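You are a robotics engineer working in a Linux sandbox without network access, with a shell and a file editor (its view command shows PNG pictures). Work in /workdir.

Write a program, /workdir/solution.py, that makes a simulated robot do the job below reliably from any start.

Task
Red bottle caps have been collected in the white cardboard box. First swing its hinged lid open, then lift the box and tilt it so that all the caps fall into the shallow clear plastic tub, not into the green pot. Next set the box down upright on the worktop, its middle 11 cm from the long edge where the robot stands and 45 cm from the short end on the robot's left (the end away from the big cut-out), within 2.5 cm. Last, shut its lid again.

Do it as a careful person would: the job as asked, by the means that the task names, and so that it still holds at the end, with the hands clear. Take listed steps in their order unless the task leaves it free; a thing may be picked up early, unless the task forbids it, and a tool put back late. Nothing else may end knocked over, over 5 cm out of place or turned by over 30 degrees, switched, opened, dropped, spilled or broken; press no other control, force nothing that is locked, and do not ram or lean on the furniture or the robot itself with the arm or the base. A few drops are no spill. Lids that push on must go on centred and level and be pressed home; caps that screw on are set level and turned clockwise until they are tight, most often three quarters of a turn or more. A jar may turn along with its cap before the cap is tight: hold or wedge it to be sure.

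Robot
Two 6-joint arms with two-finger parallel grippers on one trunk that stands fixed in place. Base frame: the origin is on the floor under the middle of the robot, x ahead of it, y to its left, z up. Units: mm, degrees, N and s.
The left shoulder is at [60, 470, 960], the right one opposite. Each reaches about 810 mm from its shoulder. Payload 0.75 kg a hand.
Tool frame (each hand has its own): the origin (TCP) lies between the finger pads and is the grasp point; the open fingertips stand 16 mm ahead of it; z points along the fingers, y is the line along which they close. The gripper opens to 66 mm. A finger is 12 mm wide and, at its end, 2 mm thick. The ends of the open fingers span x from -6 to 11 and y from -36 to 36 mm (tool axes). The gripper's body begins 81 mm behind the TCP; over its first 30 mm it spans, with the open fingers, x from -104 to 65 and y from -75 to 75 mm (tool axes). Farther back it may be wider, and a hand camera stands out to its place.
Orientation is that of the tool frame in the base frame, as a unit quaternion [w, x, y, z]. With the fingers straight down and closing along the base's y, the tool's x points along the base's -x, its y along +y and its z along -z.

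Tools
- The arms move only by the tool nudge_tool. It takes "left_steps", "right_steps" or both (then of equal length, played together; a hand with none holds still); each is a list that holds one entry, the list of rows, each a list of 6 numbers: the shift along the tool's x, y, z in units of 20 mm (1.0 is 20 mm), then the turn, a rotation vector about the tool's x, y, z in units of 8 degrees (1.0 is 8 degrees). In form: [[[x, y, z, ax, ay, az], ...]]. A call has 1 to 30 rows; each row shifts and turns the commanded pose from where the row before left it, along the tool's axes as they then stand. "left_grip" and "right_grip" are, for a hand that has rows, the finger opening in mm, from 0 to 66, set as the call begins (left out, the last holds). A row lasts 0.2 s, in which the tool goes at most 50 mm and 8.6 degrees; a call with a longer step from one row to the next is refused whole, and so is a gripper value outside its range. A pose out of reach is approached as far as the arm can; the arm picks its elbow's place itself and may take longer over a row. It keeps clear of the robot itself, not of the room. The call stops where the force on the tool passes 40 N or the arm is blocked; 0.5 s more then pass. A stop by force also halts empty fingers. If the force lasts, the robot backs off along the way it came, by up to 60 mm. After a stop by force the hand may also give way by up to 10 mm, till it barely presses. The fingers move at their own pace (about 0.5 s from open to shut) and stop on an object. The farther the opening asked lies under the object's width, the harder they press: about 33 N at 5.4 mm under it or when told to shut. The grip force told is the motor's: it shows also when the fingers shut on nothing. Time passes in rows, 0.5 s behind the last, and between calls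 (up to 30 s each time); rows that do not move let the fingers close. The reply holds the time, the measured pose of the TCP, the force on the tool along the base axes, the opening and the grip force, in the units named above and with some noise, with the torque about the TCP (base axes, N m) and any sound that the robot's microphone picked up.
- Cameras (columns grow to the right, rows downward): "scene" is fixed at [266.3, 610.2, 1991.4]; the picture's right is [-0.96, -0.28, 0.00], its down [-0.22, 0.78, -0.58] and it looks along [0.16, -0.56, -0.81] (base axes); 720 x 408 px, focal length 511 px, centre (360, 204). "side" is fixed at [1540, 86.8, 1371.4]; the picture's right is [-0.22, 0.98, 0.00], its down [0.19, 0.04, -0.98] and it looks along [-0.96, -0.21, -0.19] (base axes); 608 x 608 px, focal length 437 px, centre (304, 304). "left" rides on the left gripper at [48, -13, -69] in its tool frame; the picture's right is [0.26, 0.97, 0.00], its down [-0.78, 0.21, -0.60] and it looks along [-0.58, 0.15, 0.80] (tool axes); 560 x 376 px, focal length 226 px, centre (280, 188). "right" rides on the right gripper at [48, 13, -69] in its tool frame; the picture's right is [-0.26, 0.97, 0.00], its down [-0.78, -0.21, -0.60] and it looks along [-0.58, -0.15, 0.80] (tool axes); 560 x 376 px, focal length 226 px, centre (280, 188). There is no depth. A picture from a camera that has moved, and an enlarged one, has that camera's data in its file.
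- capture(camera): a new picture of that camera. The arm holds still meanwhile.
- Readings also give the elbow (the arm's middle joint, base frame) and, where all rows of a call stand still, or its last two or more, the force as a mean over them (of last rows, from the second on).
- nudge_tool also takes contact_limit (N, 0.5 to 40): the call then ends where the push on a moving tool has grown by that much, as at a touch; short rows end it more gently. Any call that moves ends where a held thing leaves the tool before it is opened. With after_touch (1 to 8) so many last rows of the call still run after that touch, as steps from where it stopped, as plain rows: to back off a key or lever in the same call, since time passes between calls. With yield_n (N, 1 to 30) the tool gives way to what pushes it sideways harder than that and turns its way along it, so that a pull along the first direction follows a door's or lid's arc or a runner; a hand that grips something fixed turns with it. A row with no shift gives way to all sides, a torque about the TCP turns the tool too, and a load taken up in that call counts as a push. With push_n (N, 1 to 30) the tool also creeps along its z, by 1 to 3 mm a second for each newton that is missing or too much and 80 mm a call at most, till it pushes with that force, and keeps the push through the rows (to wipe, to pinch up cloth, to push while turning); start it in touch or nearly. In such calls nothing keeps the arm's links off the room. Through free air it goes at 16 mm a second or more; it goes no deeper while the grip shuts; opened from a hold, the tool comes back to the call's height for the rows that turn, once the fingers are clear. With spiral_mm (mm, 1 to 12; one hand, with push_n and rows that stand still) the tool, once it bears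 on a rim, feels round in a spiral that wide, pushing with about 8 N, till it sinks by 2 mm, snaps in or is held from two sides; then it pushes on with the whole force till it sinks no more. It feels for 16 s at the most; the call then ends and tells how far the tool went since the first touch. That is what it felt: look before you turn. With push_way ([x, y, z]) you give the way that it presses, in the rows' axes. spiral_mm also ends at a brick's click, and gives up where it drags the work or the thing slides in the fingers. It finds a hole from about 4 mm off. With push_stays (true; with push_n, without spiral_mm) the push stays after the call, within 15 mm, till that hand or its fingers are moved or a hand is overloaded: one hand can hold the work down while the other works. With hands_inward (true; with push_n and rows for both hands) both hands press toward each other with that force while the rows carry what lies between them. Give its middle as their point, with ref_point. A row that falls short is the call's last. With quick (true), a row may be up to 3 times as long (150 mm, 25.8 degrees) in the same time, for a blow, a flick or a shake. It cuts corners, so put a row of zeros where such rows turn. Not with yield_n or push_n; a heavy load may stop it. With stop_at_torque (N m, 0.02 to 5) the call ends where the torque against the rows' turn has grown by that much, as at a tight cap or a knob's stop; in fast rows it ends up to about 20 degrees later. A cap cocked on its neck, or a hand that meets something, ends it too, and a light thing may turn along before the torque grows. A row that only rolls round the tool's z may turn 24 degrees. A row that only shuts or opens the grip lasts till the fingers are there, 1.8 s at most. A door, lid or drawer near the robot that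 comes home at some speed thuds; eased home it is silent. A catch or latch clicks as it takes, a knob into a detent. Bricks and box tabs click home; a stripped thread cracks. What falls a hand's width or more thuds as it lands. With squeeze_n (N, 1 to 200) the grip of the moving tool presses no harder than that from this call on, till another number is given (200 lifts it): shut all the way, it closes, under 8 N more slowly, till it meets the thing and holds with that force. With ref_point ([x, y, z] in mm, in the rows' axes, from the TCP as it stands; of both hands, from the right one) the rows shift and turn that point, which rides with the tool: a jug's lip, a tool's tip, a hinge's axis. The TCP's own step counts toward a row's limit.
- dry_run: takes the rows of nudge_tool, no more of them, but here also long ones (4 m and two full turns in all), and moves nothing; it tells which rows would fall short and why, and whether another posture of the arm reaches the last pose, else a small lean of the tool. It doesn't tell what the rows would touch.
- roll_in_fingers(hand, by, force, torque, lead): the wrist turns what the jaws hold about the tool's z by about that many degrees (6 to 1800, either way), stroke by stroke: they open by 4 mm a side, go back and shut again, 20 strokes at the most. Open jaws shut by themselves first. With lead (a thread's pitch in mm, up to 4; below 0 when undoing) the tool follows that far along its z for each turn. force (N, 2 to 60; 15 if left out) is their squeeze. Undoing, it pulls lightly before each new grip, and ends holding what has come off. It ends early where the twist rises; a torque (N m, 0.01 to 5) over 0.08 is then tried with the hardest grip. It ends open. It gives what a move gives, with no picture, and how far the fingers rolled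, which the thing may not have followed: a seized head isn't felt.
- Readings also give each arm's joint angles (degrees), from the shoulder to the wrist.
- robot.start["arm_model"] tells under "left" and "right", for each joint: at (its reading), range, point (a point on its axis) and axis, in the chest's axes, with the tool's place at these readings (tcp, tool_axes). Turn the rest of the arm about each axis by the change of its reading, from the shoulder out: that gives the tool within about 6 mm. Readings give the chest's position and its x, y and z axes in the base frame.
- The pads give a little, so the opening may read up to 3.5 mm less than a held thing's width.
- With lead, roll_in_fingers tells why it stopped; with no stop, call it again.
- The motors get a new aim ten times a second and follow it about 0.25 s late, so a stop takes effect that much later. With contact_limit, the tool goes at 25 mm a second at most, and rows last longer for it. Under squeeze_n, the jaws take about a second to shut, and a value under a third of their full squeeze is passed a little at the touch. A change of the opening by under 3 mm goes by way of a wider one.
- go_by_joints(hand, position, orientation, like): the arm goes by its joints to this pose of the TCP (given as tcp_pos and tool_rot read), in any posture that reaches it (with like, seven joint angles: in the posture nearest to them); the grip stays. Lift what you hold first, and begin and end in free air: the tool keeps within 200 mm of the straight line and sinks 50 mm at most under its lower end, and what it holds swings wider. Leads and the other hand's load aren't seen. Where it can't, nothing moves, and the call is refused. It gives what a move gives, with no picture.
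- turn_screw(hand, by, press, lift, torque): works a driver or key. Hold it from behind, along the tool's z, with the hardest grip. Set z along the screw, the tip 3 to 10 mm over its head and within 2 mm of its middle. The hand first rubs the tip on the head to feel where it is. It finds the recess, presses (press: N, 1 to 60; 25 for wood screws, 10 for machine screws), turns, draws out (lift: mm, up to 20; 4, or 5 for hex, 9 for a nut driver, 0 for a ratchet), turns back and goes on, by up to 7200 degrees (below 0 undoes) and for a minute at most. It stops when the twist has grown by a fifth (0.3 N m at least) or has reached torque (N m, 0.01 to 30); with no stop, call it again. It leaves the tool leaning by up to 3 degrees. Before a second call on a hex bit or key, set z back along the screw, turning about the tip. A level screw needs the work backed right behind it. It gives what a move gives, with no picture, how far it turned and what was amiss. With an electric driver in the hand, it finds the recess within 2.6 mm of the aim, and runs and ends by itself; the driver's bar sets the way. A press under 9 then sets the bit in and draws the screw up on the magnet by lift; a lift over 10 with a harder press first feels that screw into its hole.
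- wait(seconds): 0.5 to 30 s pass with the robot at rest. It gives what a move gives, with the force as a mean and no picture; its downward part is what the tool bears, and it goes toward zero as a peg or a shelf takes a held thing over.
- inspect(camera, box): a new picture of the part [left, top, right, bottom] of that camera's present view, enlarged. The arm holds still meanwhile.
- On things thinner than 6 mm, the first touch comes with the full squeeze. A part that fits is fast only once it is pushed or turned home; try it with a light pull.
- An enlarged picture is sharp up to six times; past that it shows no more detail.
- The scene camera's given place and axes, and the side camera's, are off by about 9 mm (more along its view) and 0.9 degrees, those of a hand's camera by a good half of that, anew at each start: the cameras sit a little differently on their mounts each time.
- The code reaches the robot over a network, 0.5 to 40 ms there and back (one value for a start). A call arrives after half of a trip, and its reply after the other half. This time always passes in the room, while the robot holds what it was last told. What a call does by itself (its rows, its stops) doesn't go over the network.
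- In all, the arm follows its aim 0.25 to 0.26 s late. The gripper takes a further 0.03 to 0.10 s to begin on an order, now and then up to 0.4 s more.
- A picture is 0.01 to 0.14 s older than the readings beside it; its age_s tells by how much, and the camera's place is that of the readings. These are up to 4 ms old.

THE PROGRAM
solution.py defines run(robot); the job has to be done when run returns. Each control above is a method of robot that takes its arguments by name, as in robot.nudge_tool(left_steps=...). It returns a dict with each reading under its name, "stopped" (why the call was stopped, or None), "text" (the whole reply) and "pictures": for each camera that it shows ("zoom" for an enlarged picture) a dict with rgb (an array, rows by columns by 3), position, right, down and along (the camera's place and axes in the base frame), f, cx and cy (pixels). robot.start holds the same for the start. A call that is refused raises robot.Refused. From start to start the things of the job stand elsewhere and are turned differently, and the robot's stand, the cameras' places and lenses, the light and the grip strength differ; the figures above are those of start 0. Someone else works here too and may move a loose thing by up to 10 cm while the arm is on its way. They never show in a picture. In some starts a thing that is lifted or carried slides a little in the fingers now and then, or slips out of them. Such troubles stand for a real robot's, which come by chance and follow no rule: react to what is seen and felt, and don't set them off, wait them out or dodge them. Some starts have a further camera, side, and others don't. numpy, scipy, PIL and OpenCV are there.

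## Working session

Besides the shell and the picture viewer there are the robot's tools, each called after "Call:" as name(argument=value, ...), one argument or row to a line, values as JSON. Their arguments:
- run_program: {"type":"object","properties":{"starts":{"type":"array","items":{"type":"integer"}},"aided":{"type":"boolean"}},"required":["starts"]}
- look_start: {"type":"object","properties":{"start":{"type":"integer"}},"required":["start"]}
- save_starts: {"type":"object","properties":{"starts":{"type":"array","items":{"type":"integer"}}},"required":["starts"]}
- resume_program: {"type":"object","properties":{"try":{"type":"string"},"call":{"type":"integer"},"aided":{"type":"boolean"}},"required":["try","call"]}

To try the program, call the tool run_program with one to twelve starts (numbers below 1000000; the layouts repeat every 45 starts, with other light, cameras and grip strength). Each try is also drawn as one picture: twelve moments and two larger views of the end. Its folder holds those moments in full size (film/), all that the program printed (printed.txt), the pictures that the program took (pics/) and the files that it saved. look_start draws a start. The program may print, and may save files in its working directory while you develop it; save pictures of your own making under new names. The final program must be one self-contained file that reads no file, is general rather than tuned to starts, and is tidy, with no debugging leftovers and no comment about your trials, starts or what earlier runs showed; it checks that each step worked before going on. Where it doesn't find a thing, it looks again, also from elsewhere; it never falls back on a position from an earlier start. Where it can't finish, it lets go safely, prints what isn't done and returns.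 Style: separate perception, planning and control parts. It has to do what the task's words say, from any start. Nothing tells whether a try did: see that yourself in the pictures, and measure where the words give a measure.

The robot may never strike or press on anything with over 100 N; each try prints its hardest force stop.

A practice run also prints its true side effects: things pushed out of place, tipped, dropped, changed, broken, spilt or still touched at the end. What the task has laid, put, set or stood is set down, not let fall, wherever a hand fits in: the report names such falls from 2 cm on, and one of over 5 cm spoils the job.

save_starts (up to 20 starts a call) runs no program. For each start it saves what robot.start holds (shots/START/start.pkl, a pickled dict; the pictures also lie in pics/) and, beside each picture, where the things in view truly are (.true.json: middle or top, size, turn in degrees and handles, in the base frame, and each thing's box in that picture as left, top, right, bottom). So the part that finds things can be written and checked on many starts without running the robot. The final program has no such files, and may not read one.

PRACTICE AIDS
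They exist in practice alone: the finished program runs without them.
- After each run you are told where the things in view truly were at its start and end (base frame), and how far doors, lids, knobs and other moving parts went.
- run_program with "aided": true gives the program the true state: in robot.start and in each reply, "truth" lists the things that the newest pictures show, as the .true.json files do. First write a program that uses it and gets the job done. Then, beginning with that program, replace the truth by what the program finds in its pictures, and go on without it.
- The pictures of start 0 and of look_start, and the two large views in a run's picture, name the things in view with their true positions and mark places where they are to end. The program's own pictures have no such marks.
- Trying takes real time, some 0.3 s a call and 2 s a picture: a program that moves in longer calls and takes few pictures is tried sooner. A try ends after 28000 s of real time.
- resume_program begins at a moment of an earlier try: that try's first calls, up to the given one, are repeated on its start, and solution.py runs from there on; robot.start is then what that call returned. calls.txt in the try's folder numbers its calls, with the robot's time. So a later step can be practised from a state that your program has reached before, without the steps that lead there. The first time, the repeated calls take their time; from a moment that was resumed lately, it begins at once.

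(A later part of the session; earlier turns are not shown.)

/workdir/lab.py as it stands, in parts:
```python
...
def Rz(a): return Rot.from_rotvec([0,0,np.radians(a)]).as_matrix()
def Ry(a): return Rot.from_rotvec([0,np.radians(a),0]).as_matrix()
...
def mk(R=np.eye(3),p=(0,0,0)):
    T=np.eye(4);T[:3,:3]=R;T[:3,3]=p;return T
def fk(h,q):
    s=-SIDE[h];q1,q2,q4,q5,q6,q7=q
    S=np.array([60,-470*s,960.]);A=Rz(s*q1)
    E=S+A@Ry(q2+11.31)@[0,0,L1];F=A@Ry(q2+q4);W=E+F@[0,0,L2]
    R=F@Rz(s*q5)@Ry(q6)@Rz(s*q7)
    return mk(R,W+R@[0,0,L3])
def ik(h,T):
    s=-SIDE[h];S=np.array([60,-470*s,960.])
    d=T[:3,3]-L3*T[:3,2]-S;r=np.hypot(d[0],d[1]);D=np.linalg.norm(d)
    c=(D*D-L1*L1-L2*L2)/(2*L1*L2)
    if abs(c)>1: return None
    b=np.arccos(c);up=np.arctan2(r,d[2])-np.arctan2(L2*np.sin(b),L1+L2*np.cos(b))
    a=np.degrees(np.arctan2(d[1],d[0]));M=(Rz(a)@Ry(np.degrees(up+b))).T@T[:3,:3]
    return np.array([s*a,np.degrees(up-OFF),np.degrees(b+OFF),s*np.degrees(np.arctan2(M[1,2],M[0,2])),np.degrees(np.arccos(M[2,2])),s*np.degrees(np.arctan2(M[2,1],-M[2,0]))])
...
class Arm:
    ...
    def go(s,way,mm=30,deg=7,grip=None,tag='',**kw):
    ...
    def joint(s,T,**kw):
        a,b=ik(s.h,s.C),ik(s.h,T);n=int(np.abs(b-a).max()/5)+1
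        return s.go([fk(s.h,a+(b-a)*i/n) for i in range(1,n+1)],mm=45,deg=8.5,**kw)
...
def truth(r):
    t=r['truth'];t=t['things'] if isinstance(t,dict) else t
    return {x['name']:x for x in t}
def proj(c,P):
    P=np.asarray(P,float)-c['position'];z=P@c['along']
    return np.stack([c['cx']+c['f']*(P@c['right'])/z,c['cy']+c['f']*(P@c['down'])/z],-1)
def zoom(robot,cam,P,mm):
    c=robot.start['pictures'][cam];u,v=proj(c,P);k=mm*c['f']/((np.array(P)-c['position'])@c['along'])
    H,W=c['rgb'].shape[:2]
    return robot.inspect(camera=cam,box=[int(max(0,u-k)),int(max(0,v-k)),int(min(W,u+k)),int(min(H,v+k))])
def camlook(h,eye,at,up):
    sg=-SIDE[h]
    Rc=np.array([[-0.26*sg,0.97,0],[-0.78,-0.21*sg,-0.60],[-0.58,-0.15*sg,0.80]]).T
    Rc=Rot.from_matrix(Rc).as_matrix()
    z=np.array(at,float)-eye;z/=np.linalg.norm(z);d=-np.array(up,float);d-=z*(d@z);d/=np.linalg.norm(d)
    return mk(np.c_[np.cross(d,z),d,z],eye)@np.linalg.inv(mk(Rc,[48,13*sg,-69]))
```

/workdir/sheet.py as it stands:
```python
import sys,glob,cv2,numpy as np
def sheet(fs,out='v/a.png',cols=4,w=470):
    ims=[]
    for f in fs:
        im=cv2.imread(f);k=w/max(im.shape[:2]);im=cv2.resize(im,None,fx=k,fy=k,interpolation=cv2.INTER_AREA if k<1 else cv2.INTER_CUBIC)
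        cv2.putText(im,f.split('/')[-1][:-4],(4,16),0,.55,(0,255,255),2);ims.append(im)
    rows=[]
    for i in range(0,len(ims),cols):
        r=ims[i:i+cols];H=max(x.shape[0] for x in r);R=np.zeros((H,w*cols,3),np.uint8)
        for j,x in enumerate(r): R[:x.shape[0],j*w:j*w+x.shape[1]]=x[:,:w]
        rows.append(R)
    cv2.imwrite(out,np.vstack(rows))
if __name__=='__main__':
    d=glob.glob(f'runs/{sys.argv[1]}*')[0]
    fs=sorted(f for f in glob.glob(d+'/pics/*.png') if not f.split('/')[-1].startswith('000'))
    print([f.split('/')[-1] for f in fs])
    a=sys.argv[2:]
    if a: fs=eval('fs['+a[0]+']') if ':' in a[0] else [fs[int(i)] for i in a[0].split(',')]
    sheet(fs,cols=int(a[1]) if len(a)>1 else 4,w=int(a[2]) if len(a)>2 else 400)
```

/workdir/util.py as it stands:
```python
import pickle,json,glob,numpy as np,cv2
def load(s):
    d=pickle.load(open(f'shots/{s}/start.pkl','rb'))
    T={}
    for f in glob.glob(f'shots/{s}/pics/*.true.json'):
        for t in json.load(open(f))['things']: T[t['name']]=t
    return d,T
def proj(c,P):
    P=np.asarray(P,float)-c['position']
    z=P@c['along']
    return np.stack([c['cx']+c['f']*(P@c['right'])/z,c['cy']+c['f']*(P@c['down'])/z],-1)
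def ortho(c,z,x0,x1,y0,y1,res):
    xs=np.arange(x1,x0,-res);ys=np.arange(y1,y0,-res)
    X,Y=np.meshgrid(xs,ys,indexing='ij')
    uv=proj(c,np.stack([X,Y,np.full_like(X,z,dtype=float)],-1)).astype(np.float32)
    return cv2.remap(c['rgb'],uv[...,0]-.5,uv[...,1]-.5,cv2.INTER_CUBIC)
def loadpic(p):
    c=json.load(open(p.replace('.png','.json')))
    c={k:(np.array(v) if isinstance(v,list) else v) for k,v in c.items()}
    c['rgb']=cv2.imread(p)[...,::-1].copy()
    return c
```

View /workdir/v/a.png

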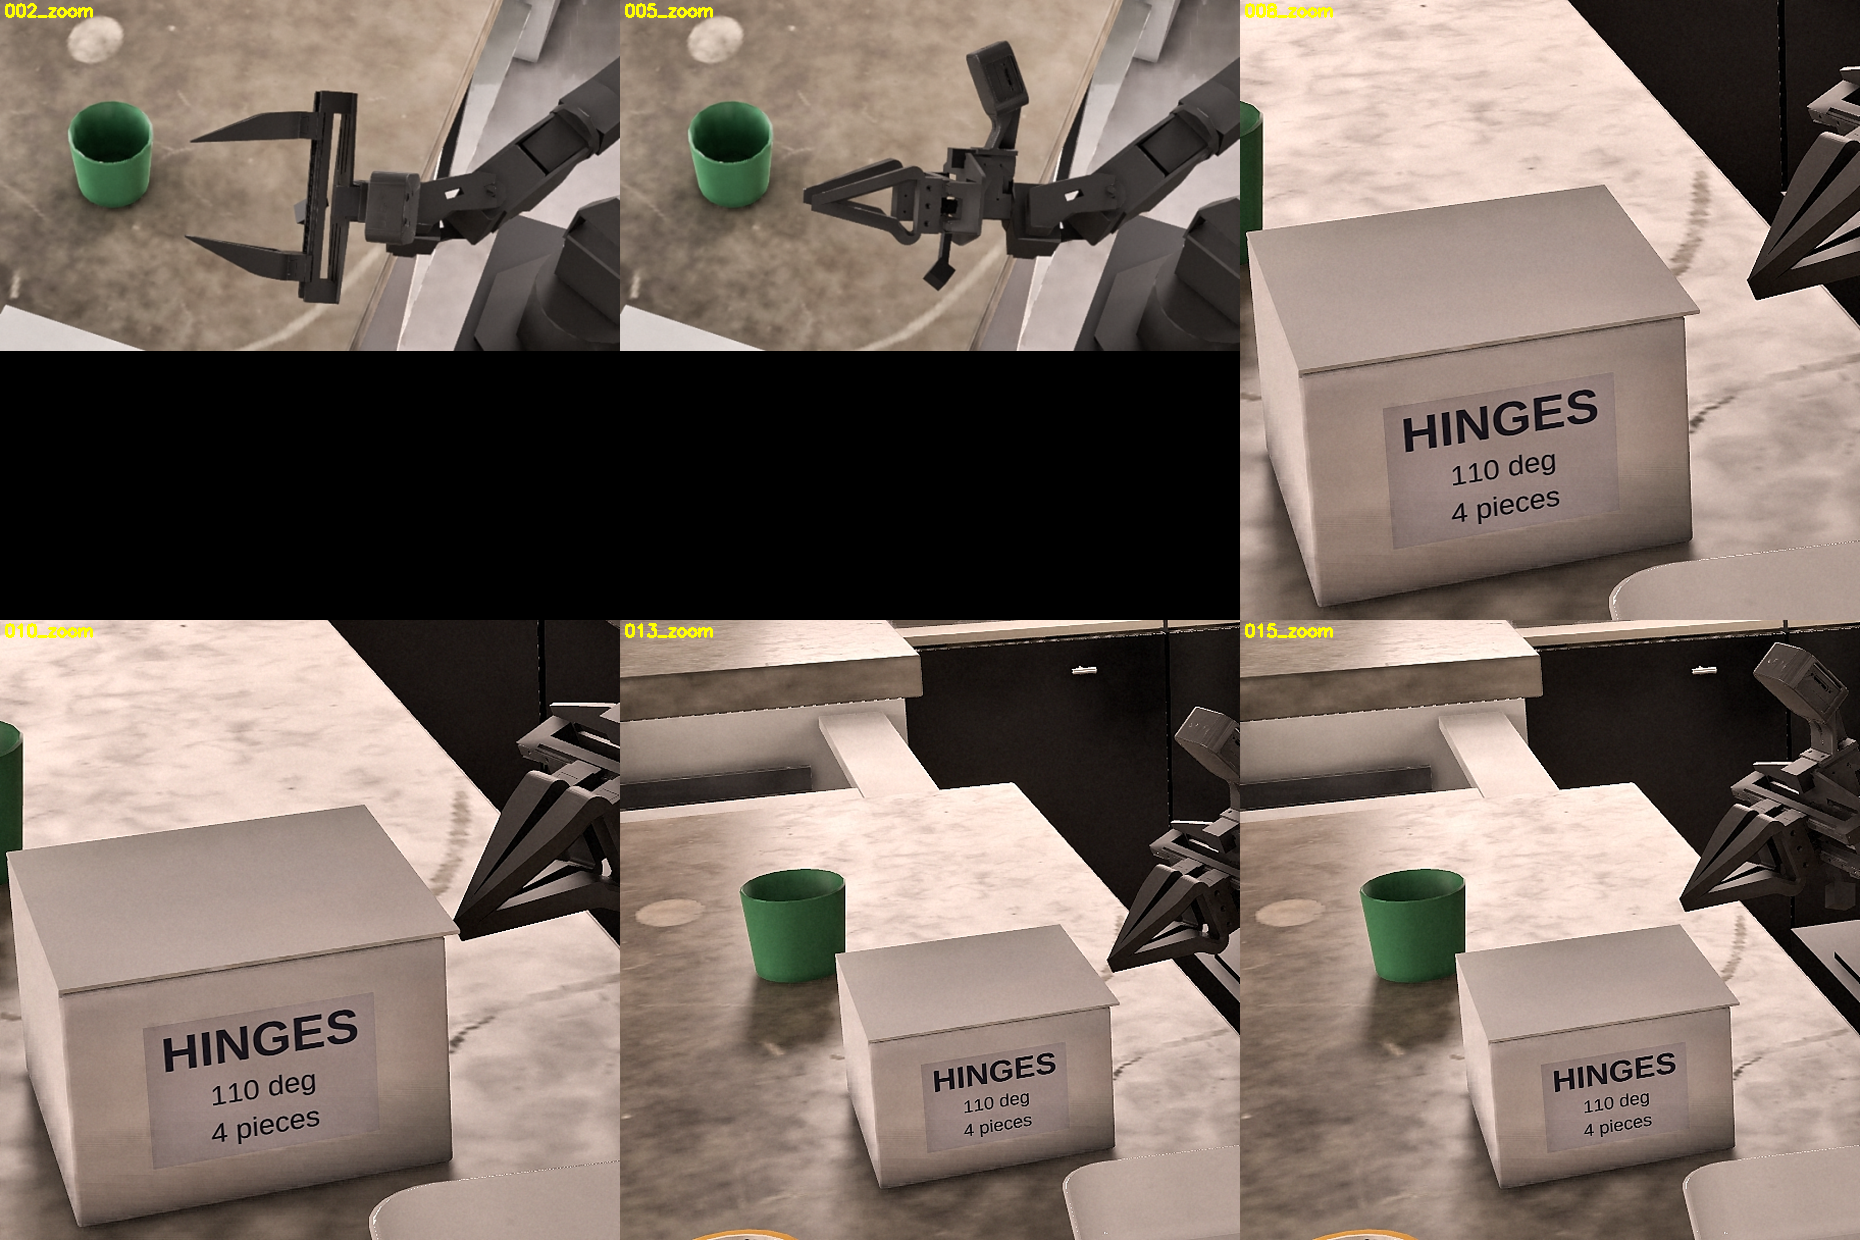

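View /workdir/v/a.png

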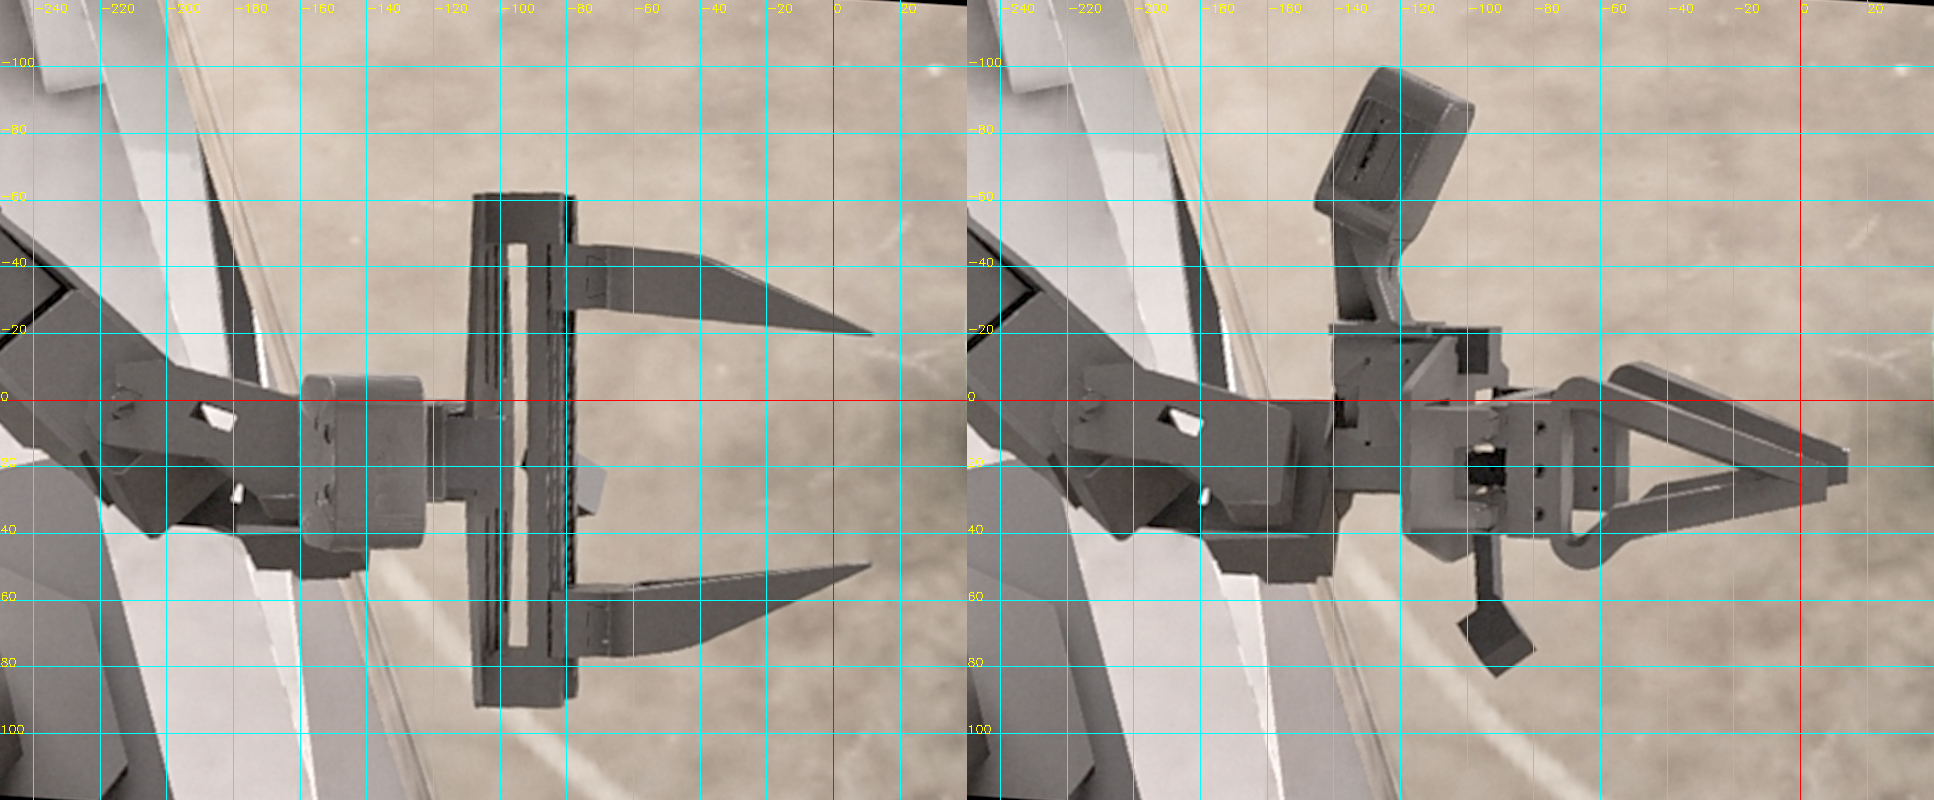

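```bash
cd /workdir
mkdir -p src && cat > src/a_head.py <<'E'
"""Open the box, pour the caps into the tub, set the box down at its place and shut it.

Parts: geometry, perception, planning, control and the job itself. Units: mm and degrees.
"""
import itertools

import cv2
import numpy as np
from scipy.optimize import least_squares
from scipy.spatial.transform import Rotation

TABLE_Z = 920.0
BOX_HALF, BOX_HEIGHT, WALL = 75.0, 98.0, 3.0
LID_LENGTH, LID_HALF_THICK, HINGE_Z, LID_OPEN = 156.0, 1.5, 100.0, 150.0
TUB_RIM, TUB_FOOT, TUB_HEIGHT = (80.0, 60.0, 25.0), (68.0, 48.0, 18.0), 50.0
FROM_LONG_EDGE, FROM_SHORT_END = 110.0, 450.0
HANDS = ("right", "left")
UP = np.array([0.0, 0.0, 1.0])


class Trouble(Exception):
    """A step could not be done."""


# ---------------------------------------------------------------- geometry

def unit(v):
    v = np.asarray(v, float)
    return v / np.linalg.norm(v, axis=-1, keepdims=True)


def turn(axis, degrees):
    """Rotation matrices about the axis 0, 1 or 2; degrees may be an array."""
    a = np.radians(degrees)
    i, j = (axis + 1) % 3, (axis + 2) % 3
    R = np.zeros(np.shape(a) + (3, 3))
    R[..., axis, axis] = 1
    R[..., i, i] = R[..., j, j] = np.cos(a)
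    R[..., j, i] = np.sin(a)
    R[..., i, j] = -np.sin(a)
    return R


def rotation(vector):
    return Rotation.from_rotvec(vector, degrees=True).as_matrix()


def rotation_vector(R):
    return Rotation.from_matrix(R).as_rotvec(degrees=True)


def pose(R=None, p=(0, 0, 0)):
    R = np.eye(3) if R is None else R
    T = np.zeros(np.broadcast_shapes(R.shape[:-2], np.shape(p)[:-1]) + (4, 4))
    T[..., :3, :3], T[..., :3, 3], T[..., 3, 3] = R, p, 1
    return T


def inverse(T):
    Rt = np.swapaxes(T[..., :3, :3], -1, -2)
    return pose(Rt, -(Rt @ T[..., :3, 3:])[..., 0])


def apply(T, points):
    """Points (n, 3) or one point through one pose, or points (n, 3) through a stack of poses."""
    moved = np.asarray(points, float) @ np.swapaxes(T[..., :3, :3], -1, -2)
    return moved + (T[:3, 3] if T.ndim == 2 else T[..., None, :3, 3])


def shifted(T, by):
    return pose(T[..., :3, :3], T[..., :3, 3] + by)


def on_table(x, y, yaw):
    x, y, yaw = np.broadcast_arrays(x, y, yaw)
    return pose(turn(2, yaw), np.stack([x, y, np.full(x.shape, TABLE_Z)], -1))


def heading(T):
    return np.degrees(np.arctan2(T[1, 0], T[0, 0]))


def axes_from(z, y):
    """Axes with the given z and with y as near to the given one as can be."""
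    z = unit(z)
    x = unit(np.cross(y, z))
    return np.stack([x, np.cross(z, x), z], -1)


def between(A, B, mm, degrees):
    """Poses from just after A up to B, in steps no longer than given."""
    spin = rotation_vector(A[:3, :3].T @ B[:3, :3])
    shift = B[:3, 3] - A[:3, 3]
    n = max(1, int(np.ceil(max(np.linalg.norm(shift) / mm, np.linalg.norm(spin) / degrees))))
    part = np.arange(1, n + 1)[:, None] / n
    return pose(A[:3, :3] @ rotation(part * spin), A[:3, 3] + part * shift)


def lid_pose(angle):
    """The lid's frame in the box's. The box's x runs from the hinge to the lip, its z up from its foot."""
    return pose(turn(1, -np.asarray(angle, float)), (-BOX_HALF, 0, HINGE_Z))


class Block:
    """A cuboid between two corners of its own frame."""

    def __init__(self, frame, low, high):
        self.frame, self.low, self.high = frame, np.array(low, float), np.array(high, float)

    def distance(self, points):
        """Signed distance of points; below zero inside."""
        local = (points - self.frame[:3, 3]) @ self.frame[:3, :3]
        out = np.maximum(self.low - local, local - self.high)
        return np.linalg.norm(np.maximum(out, 0), axis=-1) + np.minimum(out.max(-1), 0)

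    def hides(self, eye, points, shrink=0.4):
        """Which points lie behind this block, seen from the eye."""
        back = inverse(self.frame)
        start = apply(back, eye)
        ray = apply(back, points) - start + 1e-9
        a, b = (self.low + shrink - start) / ray, (self.high - shrink - start) / ray
        enter, leave = np.minimum(a, b).max(-1), np.maximum(a, b).min(-1)
        return (enter < leave) & (enter < 1) & (leave > 0)


def body_block(box):
    return Block(box, (-BOX_HALF, -BOX_HALF, 0), (BOX_HALF, BOX_HALF, BOX_HEIGHT))


def lid_block(box, angle):
    return Block(box @ lid_pose(angle), (0, -BOX_HALF, -LID_HALF_THICK), (LID_LENGTH, BOX_HALF, LID_HALF_THICK))


E
cat > src/b_see.py <<'E'
# ---------------------------------------------------------------- perception: pictures and edge models

def sample(image, uv):
    """Bilinear values of an image at pixel places of any shape."""
    flat = uv.reshape(-1, 2).astype(np.float32) - 0.5
    count, width = len(flat), 1024
    grid = np.zeros((count // width + 1, width, 2), np.float32)
    grid.reshape(-1, 2)[:count] = flat
    values = cv2.remap(image, grid, None, cv2.INTER_LINEAR, borderMode=cv2.BORDER_REPLICATE)
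    return values.reshape((-1,) + image.shape[2:])[:count].reshape(uv.shape[:-1] + image.shape[2:])


class View:
    """A picture with its camera."""

    def __init__(self, picture):
        self.rgb = np.asarray(picture["rgb"])
        axes = np.stack([picture["right"], picture["down"], picture["along"]], -1)
        self.pose = pose(Rotation.from_matrix(axes).as_matrix(), np.asarray(picture["position"], float))
        self.f, self.centre = picture["f"], np.array([picture["cx"], picture["cy"]])
        self.size = np.array(self.rgb.shape[1::-1])
        self.white = np.log(self.rgb.astype(np.float32).mean(2) + 25)
        self._slopes = {}

    def project(self, points, camera=None):
        camera = self.pose if camera is None else camera
        local = (points - camera[:3, 3]) @ camera[:3, :3]
        return self.centre + self.f * local[..., :2] / np.maximum(local[..., 2:], 1.0)

    def on_plane(self, uv, z):
        ray = np.concatenate([(uv - self.centre) / self.f, np.ones(np.shape(uv)[:-1] + (1,))], -1) @ self.pose[:3, :3].T
        return self.pose[:3, 3] + ray * ((z - self.pose[2, 3]) / ray[..., 2:])

    def shows(self, uv, margin=2):
        return ((uv > margin) & (uv < self.size - margin)).all(-1)

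    def pixels_per_mm(self, point):
        return self.f / np.linalg.norm(point - self.pose[:3, 3])

    def slope(self, blur):
        """The brightness gradient, scaled so that a sharp step gives its height."""
        if blur not in self._slopes:
            soft = cv2.GaussianBlur(self.white, (0, 0), blur)
            gradient = np.stack([cv2.Sobel(soft, -1, 1, 0), cv2.Sobel(soft, -1, 0, 1)], -1)
            self._slopes[blur] = gradient * np.float32(2.5 * np.hypot(blur, 0.8) / 8)
        return self._slopes[blur]


class Edges:
    """Points on a thing's edges, each with the edge's way and the normals of the two faces that meet there."""

    def __init__(self, rows, blocks=()):
        self.rows, self.blocks = np.asarray(rows, float), blocks
        self.points, self.ways, self.face_a, self.face_b = np.swapaxes(self.rows, 0, 1)

    def seen(self, eye):
        """For an eye (or a stack of eyes) in the thing's frame: which points are in sight, and which on the outline."""
        sight = unit(eye[..., None, :] - self.points)
        a, b = (sight * self.face_a).sum(-1) > 0.01, (sight * self.face_b).sum(-1) > 0.01
        visible = a | b
        for block in self.blocks:
            visible &= ~block.hides(eye, self.points)
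        return visible, a ^ b

    def in_picture(self, view, frame):
        """Pixel places of the points, and the outward normals of the edges there."""
        uv = view.project(apply(frame, self.points))
        way = view.project(apply(frame, self.points + self.ways)) - uv
        out = view.project(apply(frame, self.points + self.face_a + self.face_b)) - uv
        normal = unit(way[..., ::-1] * [1, -1] + 1e-9)
        return uv, normal * np.where((normal * out).sum(-1, keepdims=True) < 0, -1, 1)


def block_edges(block, step):
    rows = []
    for along in range(3):
        i, j = (along + 1) % 3, (along + 2) % 3
        length = block.high[along] - block.low[along]
        if length < 20:
            continue
        for side_i, side_j in itertools.product((-1, 1), repeat=2):
            for t in np.linspace(4, length - 4, max(2, round(length / step))):
                row = np.zeros((4, 3))
                row[0] = block.low
                row[0, along] += t
                row[0, i] = block.high[i] if side_i > 0 else block.low[i]
                row[0, j] = block.high[j] if side_j > 0 else block.low[j]
                row[1, along], row[2, i], row[3, j] = 1, side_i, side_j
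                rows.append(row)
    rows = np.array(rows) @ block.frame[:3, :3].T
    rows[:, 0] += block.frame[:3, 3]
    return rows


def box_edges(angle, step=6.0):
    """The box with its lid at this angle."""
    body, lid = body_block(np.eye(4)), lid_block(np.eye(4), angle)
    walls, cover = block_edges(body, step), block_edges(lid, step)
    if angle < 5:
        walls = walls[walls[:, 0, 2] < BOX_HEIGHT - 1]
    else:
        walls = walls[(walls[:, 0, 2] < BOX_HEIGHT - 1) | (walls[:, 0, 0] > 1 - BOX_HALF)]
        cover = cover[apply(inverse(lid.frame), cover[:, 0])[:, 0] > 1]
    return Edges(np.concatenate([walls, cover]), (body, lid))


def plain_box_edges(step):
    """The shut box without its lip, the same from all four sides."""
    return Edges(block_edges(Block(np.eye(4), (-76, -76, 0), (76, 76, HINGE_Z + LID_HALF_THICK)), step))


def tub_edges(step):
    rows = []
    lean = (TUB_RIM[0] - TUB_FOOT[0]) / TUB_HEIGHT
    for (a, b, radius), z, cap in ((TUB_RIM, TUB_HEIGHT, UP), (TUB_FOOT, 0.0, -UP)):
        ring = []
        for quarter, (sx, sy) in enumerate(((1, 1), (-1, 1), (-1, -1), (1, -1))):
            for angle in np.linspace(90 * quarter, 90 * quarter + 90, 10):
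                ring.append(np.array([sx * (a - radius), sy * (b - radius), z]) + turn(2, angle)[:, 0] * radius)
        ring = np.array(ring + ring[:1])
        run = np.concatenate([[0], np.cumsum(np.linalg.norm(np.diff(ring, axis=0), axis=1))])
        for s in np.arange(0.5, run[-1] - 0.5, step):
            here, ahead = (np.array([np.interp(t, run, c) for c in ring.T]) for t in (s, s + 0.5))
            way = unit(ahead - here)
            rows.append([here, way, cap, unit(np.cross(way, UP) - lean * UP)])
    return Edges(rows)


def edge_support(view, edges, frames, blur, full=0.15):
    """How well the picture bears out the edges at each of a stack of frames, from 0 to 1."""
    if edges.blocks:
        visible, outline = map(np.array, zip(*(edges.seen(apply(inverse(T), view.pose[:3, 3])) for T in frames)))
    else:
        visible, outline = edges.seen(apply(inverse(frames), view.pose[None, :3, 3])[:, 0])
    uv, normal = edges.in_picture(view, frames)
    slope = sample(view.slope(blur), uv)
    fall = -(slope * normal).sum(-1)
    lengthwise = np.abs(slope[..., 0] * normal[..., 1] - slope[..., 1] * normal[..., 0])
    strength = np.where(outline & (fall < 0), 0.4, 1.0) * np.tanh(np.maximum(np.abs(fall) - lengthwise, 0) / full)
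    weight = visible * np.where(outline, 1.0, 0.5)
    return (strength * weight * view.shows(uv)).sum(-1) / weight.sum(-1)


def match_edges(view, edges, frame, reach, mask=None):
    """For each edge point in sight: where the picture has its edge, within reach pixels across it."""
    visible, outline = edges.seen(apply(inverse(frame), view.pose[:3, 3]))
    uv, normal = edges.in_picture(view, frame)
    keep = visible & view.shows(uv, 4)
    if mask is not None:
        keep &= sample(mask, uv) < 0.5
    uv, normal, outline = uv[keep], normal[keep], outline[keep]
    across = np.arange(-reach - 1, reach + 1.01, 0.5)
    way = normal[:, ::-1] * [1, -1]
    places = uv[:, None, None] + across[:, None, None] * normal[:, None, None] + np.arange(-3, 4, 1.5)[:, None] * way[:, None, None]
    slope = sample(view.slope(1.0), places).mean(2)
    fall = -(slope * normal[:, None]).sum(-1)
    height = np.maximum(np.abs(fall) - np.abs((slope * way[:, None]).sum(-1)), 0)
    height *= np.where(outline[:, None] & (fall < 0), 0.4, 1.0)
    if mask is not None:
        height *= sample(mask, places[:, :, 2]) < 0.5
    peak = np.zeros_like(height, bool)
    peak[:, 1:-1] = (height[:, 1:-1] > height[:, :-2]) & (height[:, 1:-1] >= height[:, 2:])
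    merit = peak * np.sqrt(np.minimum(height, 0.5)) * np.exp(-0.7 * (across / reach) ** 2)
    best, row = np.clip(merit.argmax(1), 1, len(across) - 2), np.arange(len(uv))
    before, top, after = height[row, best - 1], height[row, best], height[row, best + 1]
    offset = across[best] + np.clip(0.25 * (after - before) / np.maximum(2 * top - before - after, 1e-6), -0.5, 0.5)
    weight = np.tanh(top / 0.1) * (merit.max(1) > 0) * np.where(outline, 1.0, 0.5)
    return edges.points[keep], uv + offset[:, None] * normal, normal, weight


def fit_edges(views, edges, place, start, spread, reaches, masks=None):
    """Fit the numbers of place(numbers) -> frame, each known to about its spread, to the pictures.

    reaches are the widths searched in turn, in mm. Gives the numbers and the share of the edges that were met.
    """
    numbers, start = np.array(start, float), np.array(start, float)
    masks = masks or [None] * len(views)
    for reach in reaches:
        frame = place(numbers)
        scales = [view.pixels_per_mm(apply(frame, (0, 0, 50))) for view in views]
        matches = [match_edges(view, edges, frame, max(2.0, reach * k), mask) for view, k, mask in zip(views, scales, masks)]

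        def misses(x):
            T = place(x)
            return np.concatenate([((view.project(apply(T, m[0])) - m[1]) * m[2]).sum(-1) / max(0.7, 0.25 * reach * k)
                                   for view, k, m in zip(views, scales, matches)])

        weight = np.concatenate([m[3] for m in matches])
        if weight.sum() < 8:
            return numbers, 0.0
        for _ in range(5):
            miss = misses(numbers)
            jacobian = np.stack([(misses(numbers + d) - miss) / 0.01 for d in 0.01 * np.eye(len(numbers))], -1)
            trust = 0.15 * weight / (1 + miss ** 2)
            prior = 1 / np.square(spread)
            numbers = numbers - np.linalg.solve(jacobian.T @ (trust[:, None] * jacobian) + np.diag(prior),
                                                jacobian.T @ (trust * miss) + prior * (numbers - start))
    return numbers, float((weight / (1 + misses(numbers) ** 2)).mean())


# ---------------------------------------------------------------- perception: finding the things

def pale_spots(view, z, step, size):
    """Places of the work area at this height where the picture is pale and colourless, with how pale it is."""
    x, y = np.meshgrid(np.arange(230.0, 800.0, step), np.arange(-520.0, 520.0, step))
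    spots = np.stack([x.ravel(), y.ravel(), np.full(x.size, z)], -1)
    around = np.array([(i, j, 0) for i in (-size, 0, size) for j in (-size, 0, size)])
    uv = view.project(spots[:, None] + around)
    colour = sample(cv2.GaussianBlur(view.rgb.astype(np.float32), (0, 0), 1.5), uv)
    inside = view.shows(uv).all(1)
    pale = np.sort(colour.min(-1), 1)[:, 2]
    keep = inside & (pale > 0.6 * np.percentile(pale[inside], 99))
    return spots[keep], pale[keep] / np.percentile(pale[inside], 99)


def search(view, edges, spots, bonus, yaws, count):
    """The best few distinct (x, y, yaw) of a thing that stands on the worktop."""
    scores = np.stack([edge_support(view, edges, on_table(spots[:, 0], spots[:, 1], yaw), 1.5) for yaw in yaws], 1)
    best, found = scores.max(1) + bonus, []
    while len(found) < count and best.max() > 0:
        i = best.argmax()
        found.append((spots[i, 0], spots[i, 1], yaws[scores[i].argmax()]))
        best[np.linalg.norm(spots - spots[i], axis=1) < 20] = 0
    return found


def smoothness(view, frame, half, z):
    """1 for a blank face of this half width at this height of the frame, toward 0 for a patterned one."""
    grid = np.linspace(-half, half, 12)
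    uv = view.project(apply(frame, [(a, b, z) for a in grid for b in grid]))
    return float(np.exp(-np.linalg.norm(sample(view.slope(1.5), uv), axis=-1).mean() / 0.06))


def find_shut_box(view):
    """(x, y, yaw but for quarter turns) of the shut box and how sure that is."""
    spots, pale = pale_spots(view, TABLE_Z + HINGE_Z, 8.0, 45.0)
    fine, found = plain_box_edges(8.0), []
    for start in search(view, plain_box_edges(30.0), spots, 0.3 * pale, np.arange(-45.0, 45.0, 6.0), 6):
        numbers, met = fit_edges([view], fine, lambda n: on_table(*n), start, (15, 15, 8), (8, 5))
        frame = on_table(*numbers)
        found.append((edge_support(view, fine, frame[None], 1.5)[0] + 0.5 * smoothness(view, frame, 60, HINGE_Z), numbers))
    sure, numbers = max(found, key=lambda f: f[0], default=(0.0, None))
    return numbers, sure


def find_tub(view, box, near=None):
    """(x, y, yaw) of the tub and how sure that is."""
    spots, pale = pale_spots(view, TABLE_Z + 25, 7.0, 25.0)
    keep = body_block(box).distance(spots) > 45
    if near is not None:
        keep &= np.linalg.norm(spots[:, :2] - near, axis=1) < 140
    fine, found = tub_edges(6.0), []
    for start in search(view, tub_edges(22.0), spots[keep], 0.2 * pale[keep], np.arange(0.0, 180.0, 9.0), 6):
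        numbers, met = fit_edges([view], fine, lambda n: on_table(*n), start, (15, 15, 10), (8, 5))
        found.append((edge_support(view, fine, on_table(*numbers)[None], 1.0)[0], numbers))
    sure, numbers = max(found, key=lambda f: f[0], default=(0.0, None))
    return numbers, sure


E
cat > t1.py <<'E'
import time
from util import load
exec(open('src/a_head.py').read()+open('src/b_see.py').read())
for s in range(60):
    d,T=load(s);v=View(d['pictures']['scene']);t0=time.time()
    b,sb=find_shut_box(v);t,st=find_tub(v,on_table(*b))
    B,U=T['white hinge box'],T['plastic drip tub']
    eb=b[:2]-B['centre'][:2];et=t[:2]-U['centre'][:2]
    print(s,eb.round(),round((b[2]-B['yaw']+45)%90-45,1),round(sb,2),'|',(et-eb).round(),round((t[2]-U['yaw']+90)%180-90,1),round(st,2),round(time.time()-t0,1))
E
python3 t1.py | paste - - 
```

```text
0 [7. 6.] 0.3 1.29 | [-2.  5.] -0.2 0.98 0.9	1 [ 7. -3.] 0.2 1.3 | [-0.  2.] -0.5 1.0 0.7
2 [26. -8.] -0.0 1.38 | [ 8. -1.] -0.0 0.9 0.5	3 [-22. -11.] -0.4 1.27 | [12. -1.] -0.3 0.93 0.5
4 [ -8. -18.] 0.9 1.35 | [2. 0.] 0.6 0.91 0.6	5 [  6. -37.] -0.9 1.33 | [-4. 11.] 0.3 0.93 0.4
6 [13. -0.] 0.7 1.28 | [2. 3.] -1.0 0.68 0.5	7 [10. -8.] -0.3 1.31 | [ 5. -0.] -0.6 0.91 0.5
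8 [13. 11.] 0.4 1.4 | [-2.  3.] 1.2 0.98 1.9	9 [ 3. -9.] -1.0 1.35 | [-0.  4.] -0.0 0.88 1.1
10 [-34.   1.] -1.1 1.39 | [-1. -0.] 0.1 0.94 1.7	11 [-19.   2.] -0.1 1.35 | [7. 2.] -0.2 0.9 0.6
12 [-8. 30.] -0.4 1.33 | [1. 1.] -0.2 1.0 0.8	13 [-21.   1.] 0.5 1.3 | [-8. 11.] -1.7 0.89 0.6
14 [28.  7.] 0.9 1.32 | [2. 1.] 0.3 0.91 0.5	15 [-11.   5.] -0.3 1.21 | [-2.  1.] 0.8 0.89 1.0
16 [  8. -14.] -0.8 1.25 | [ 6. -7.] -1.6 0.93 1.3	17 [10. -5.] 1.3 1.37 | [ 3. -2.] 1.1 0.91 0.7
18 [-7. -2.] 0.0 1.37 | [-2. -2.] -0.0 0.83 0.4	19 [23. 14.] 1.4 1.3 | [ 1. -2.] 0.5 1.0 1.8
20 [  6. -18.] -0.2 1.33 | [-3.  2.] -0.7 0.89 0.3	21 [-13. -13.] -0.3 1.22 | [2. 2.] 1.0 0.91 1.6
22 [  8. -20.] -0.5 1.26 | [ 1. -5.] -0.9 0.64 0.6	23 [ -1. -10.] -0.2 1.37 | [-1.  4.] -0.6 0.94 1.0
24 [-7.  7.] 0.3 1.39 | [0. 2.] -0.3 0.89 0.5	25 [-30.  -5.] 0.2 1.4 | [-2.  4.] -0.8 0.9 0.4
26 [-9.  5.] 0.5 1.31 | [-4.  5.] 0.2 0.8 0.3	27 [-5. 37.] 1.2 1.32 | [-3.  7.] 3.3 0.75 0.3
28 [-6. -9.] -0.7 1.39 | [ 6. -1.] -0.0 0.98 1.8	29 [ 3. -8.] -0.4 1.26 | [ 1. -2.] -0.3 0.91 0.4
30 [ 9. 14.] -0.6 1.25 | [2. 2.] 0.1 0.99 1.2	31 [12. 10.] 0.1 1.35 | [1. 4.] -0.1 1.0 0.7
32 [13.  5.] -1.8 1.13 | [ 5. -7.] -1.4 0.92 0.4	33 [ 9. 14.] 0.6 1.28 | [ 1. -3.] 0.3 0.92 1.1
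34 [ 1. 20.] -1.5 1.36 | [ 6. -2.] -0.5 0.92 0.4	35 [23. 23.] 0.1 1.29 | [ 2. 10.] -0.4 0.87 0.6
36 [-24.   5.] -0.6 1.33 | [4. 1.] -1.2 0.95 0.6	37 [25. -8.] -0.4 1.32 | [ 1. -2.] 0.1 0.92 0.4
38 [37. -1.] 1.8 1.17 | [ 7. -9.] 2.8 0.73 0.4	39 [  9. -10.] 0.3 1.32 | [ 0. -3.] 0.3 0.87 0.3
40 [7. 2.] -0.6 1.19 | [ 5. -9.] -1.4 0.75 0.4	41 [-22.  27.] 0.0 1.3 | [-1.  7.] 3.3 0.92 0.9
42 [-22.   1.] -0.5 1.35 | [3. 0.] -0.6 0.72 0.9	43 [-38.  19.] -0.4 1.34 | [3. 4.] 0.8 0.9 0.5
44 [-42.  23.] -1.1 1.3 | [-6.  9.] -0.6 0.92 0.4	45 [ 14. -18.] 0.7 1.33 | [-4.  5.] 0.2 0.93 1.4
46 [-7. -7.] 0.4 1.32 | [-3.  2.] 0.0 0.97 0.6	47 [ 1. 10.] -0.1 1.2 | [3. 1.] -0.4 0.98 0.8
48 [-9. -7.] -0.5 1.31 | [0. 0.] -0.6 0.98 0.7	49 [-20. -16.] 0.6 1.4 | [-1.  4.] 0.3 0.94 0.6
50 [ -3. -21.] 0.1 1.31 | [-1.  4.] 0.2 0.89 0.7	51 [-2. -8.] 1.1 1.41 | [1. 1.] 0.7 0.92 1.4
52 [11.  3.] -0.1 1.4 | [ 5. -1.] -0.1 0.94 0.8	53 [16. -1.] -1.3 1.32 | [4. 4.] -0.1 0.93 0.2
54 [22. 27.] -0.3 1.34 | [-2.  6.] 0.3 0.92 0.3	55 [-5. 19.] -1.2 1.29 | [3. 2.] -0.4 0.98 0.5
56 [ 6. -1.] 1.0 1.34 | [ 5. -3.] 0.4 0.99 1.1	57 [-7. -5.] 0.1 1.38 | [0. 2.] 0.8 1.0 0.6
58 [ 4. 34.] 0.6 1.22 | [ 3. -1.] -1.3 0.9 0.7	59 [-11. -30.] 1.2 1.36 | [-1.  2.] 0.9 0.96 0.7
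```

```bash
cd /workdir && cat > e2.py <<'E'
def run(robot):
    T=truth(robot.start);B=np.array(T['white hinge box']['centre']);out={'truth':T,'start':robot.start,'views':[]}
    out['zbox']=zoom(robot,'scene',B,135)['pictures']['zoom']
    out['ztub']=zoom(robot,'scene',T['plastic drip tub']['centre'],120)['pictures']['zoom']
    rng=np.random.default_rng(int(B[0]))
    G=np.array([[0,0,16],[65,0,-80],[-120,0,-110],[0,75,-81],[0,-75,-81],[0,0,-200]])
    for h in ('right','left'):
        A=Arm(robot,h);n=0
        for it in range(20000):
            az=rng.uniform(0,360);el=rng.uniform(35,80);d=rng.uniform(200,330)
            eye=B+d*(Rz(az)@Ry(-el))[:,0]
            P=camlook(h,eye,B,rng.normal(size=3))
            P=P@mk(Ry(12));P[:3,3]+=0
            q=ik(h,P)
            if q is None or not(20<q[4]<110 and abs(q[3])<140 and abs(q[5])<165 and -40<q[1]<60 and 35<q[2]<135): continue
            a=ik(h,A.C)
            if min((G@F[:3,:3].T+F[:3,3])[:,2].min() for F in [fk(h,a+(q-a)*t) for t in np.linspace(0,1,15)])<1065: continue
            try: A.joint(P,tag=h)
            except robot.Refused as e: print(e);A.C=pose(A.r,h);continue
            r=robot.wait(seconds=0.5)
            pic=robot.capture(camera=h)['pictures'][h]
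            out['views'].append((h,A.C.copy(),{k:v for k,v in r.items() if k.startswith(h)},pic));n+=1
            if n==14: break
        A.go(mk(A.C[:3,:3],A.C[:3,3]+[-30,0,40]))
        A.joint(pose(robot.start,h))
    pickle.dump(out,open('data.pkl','wb'))
E
cat lab.py e2.py > solution.py
```

```text
(no output)
```

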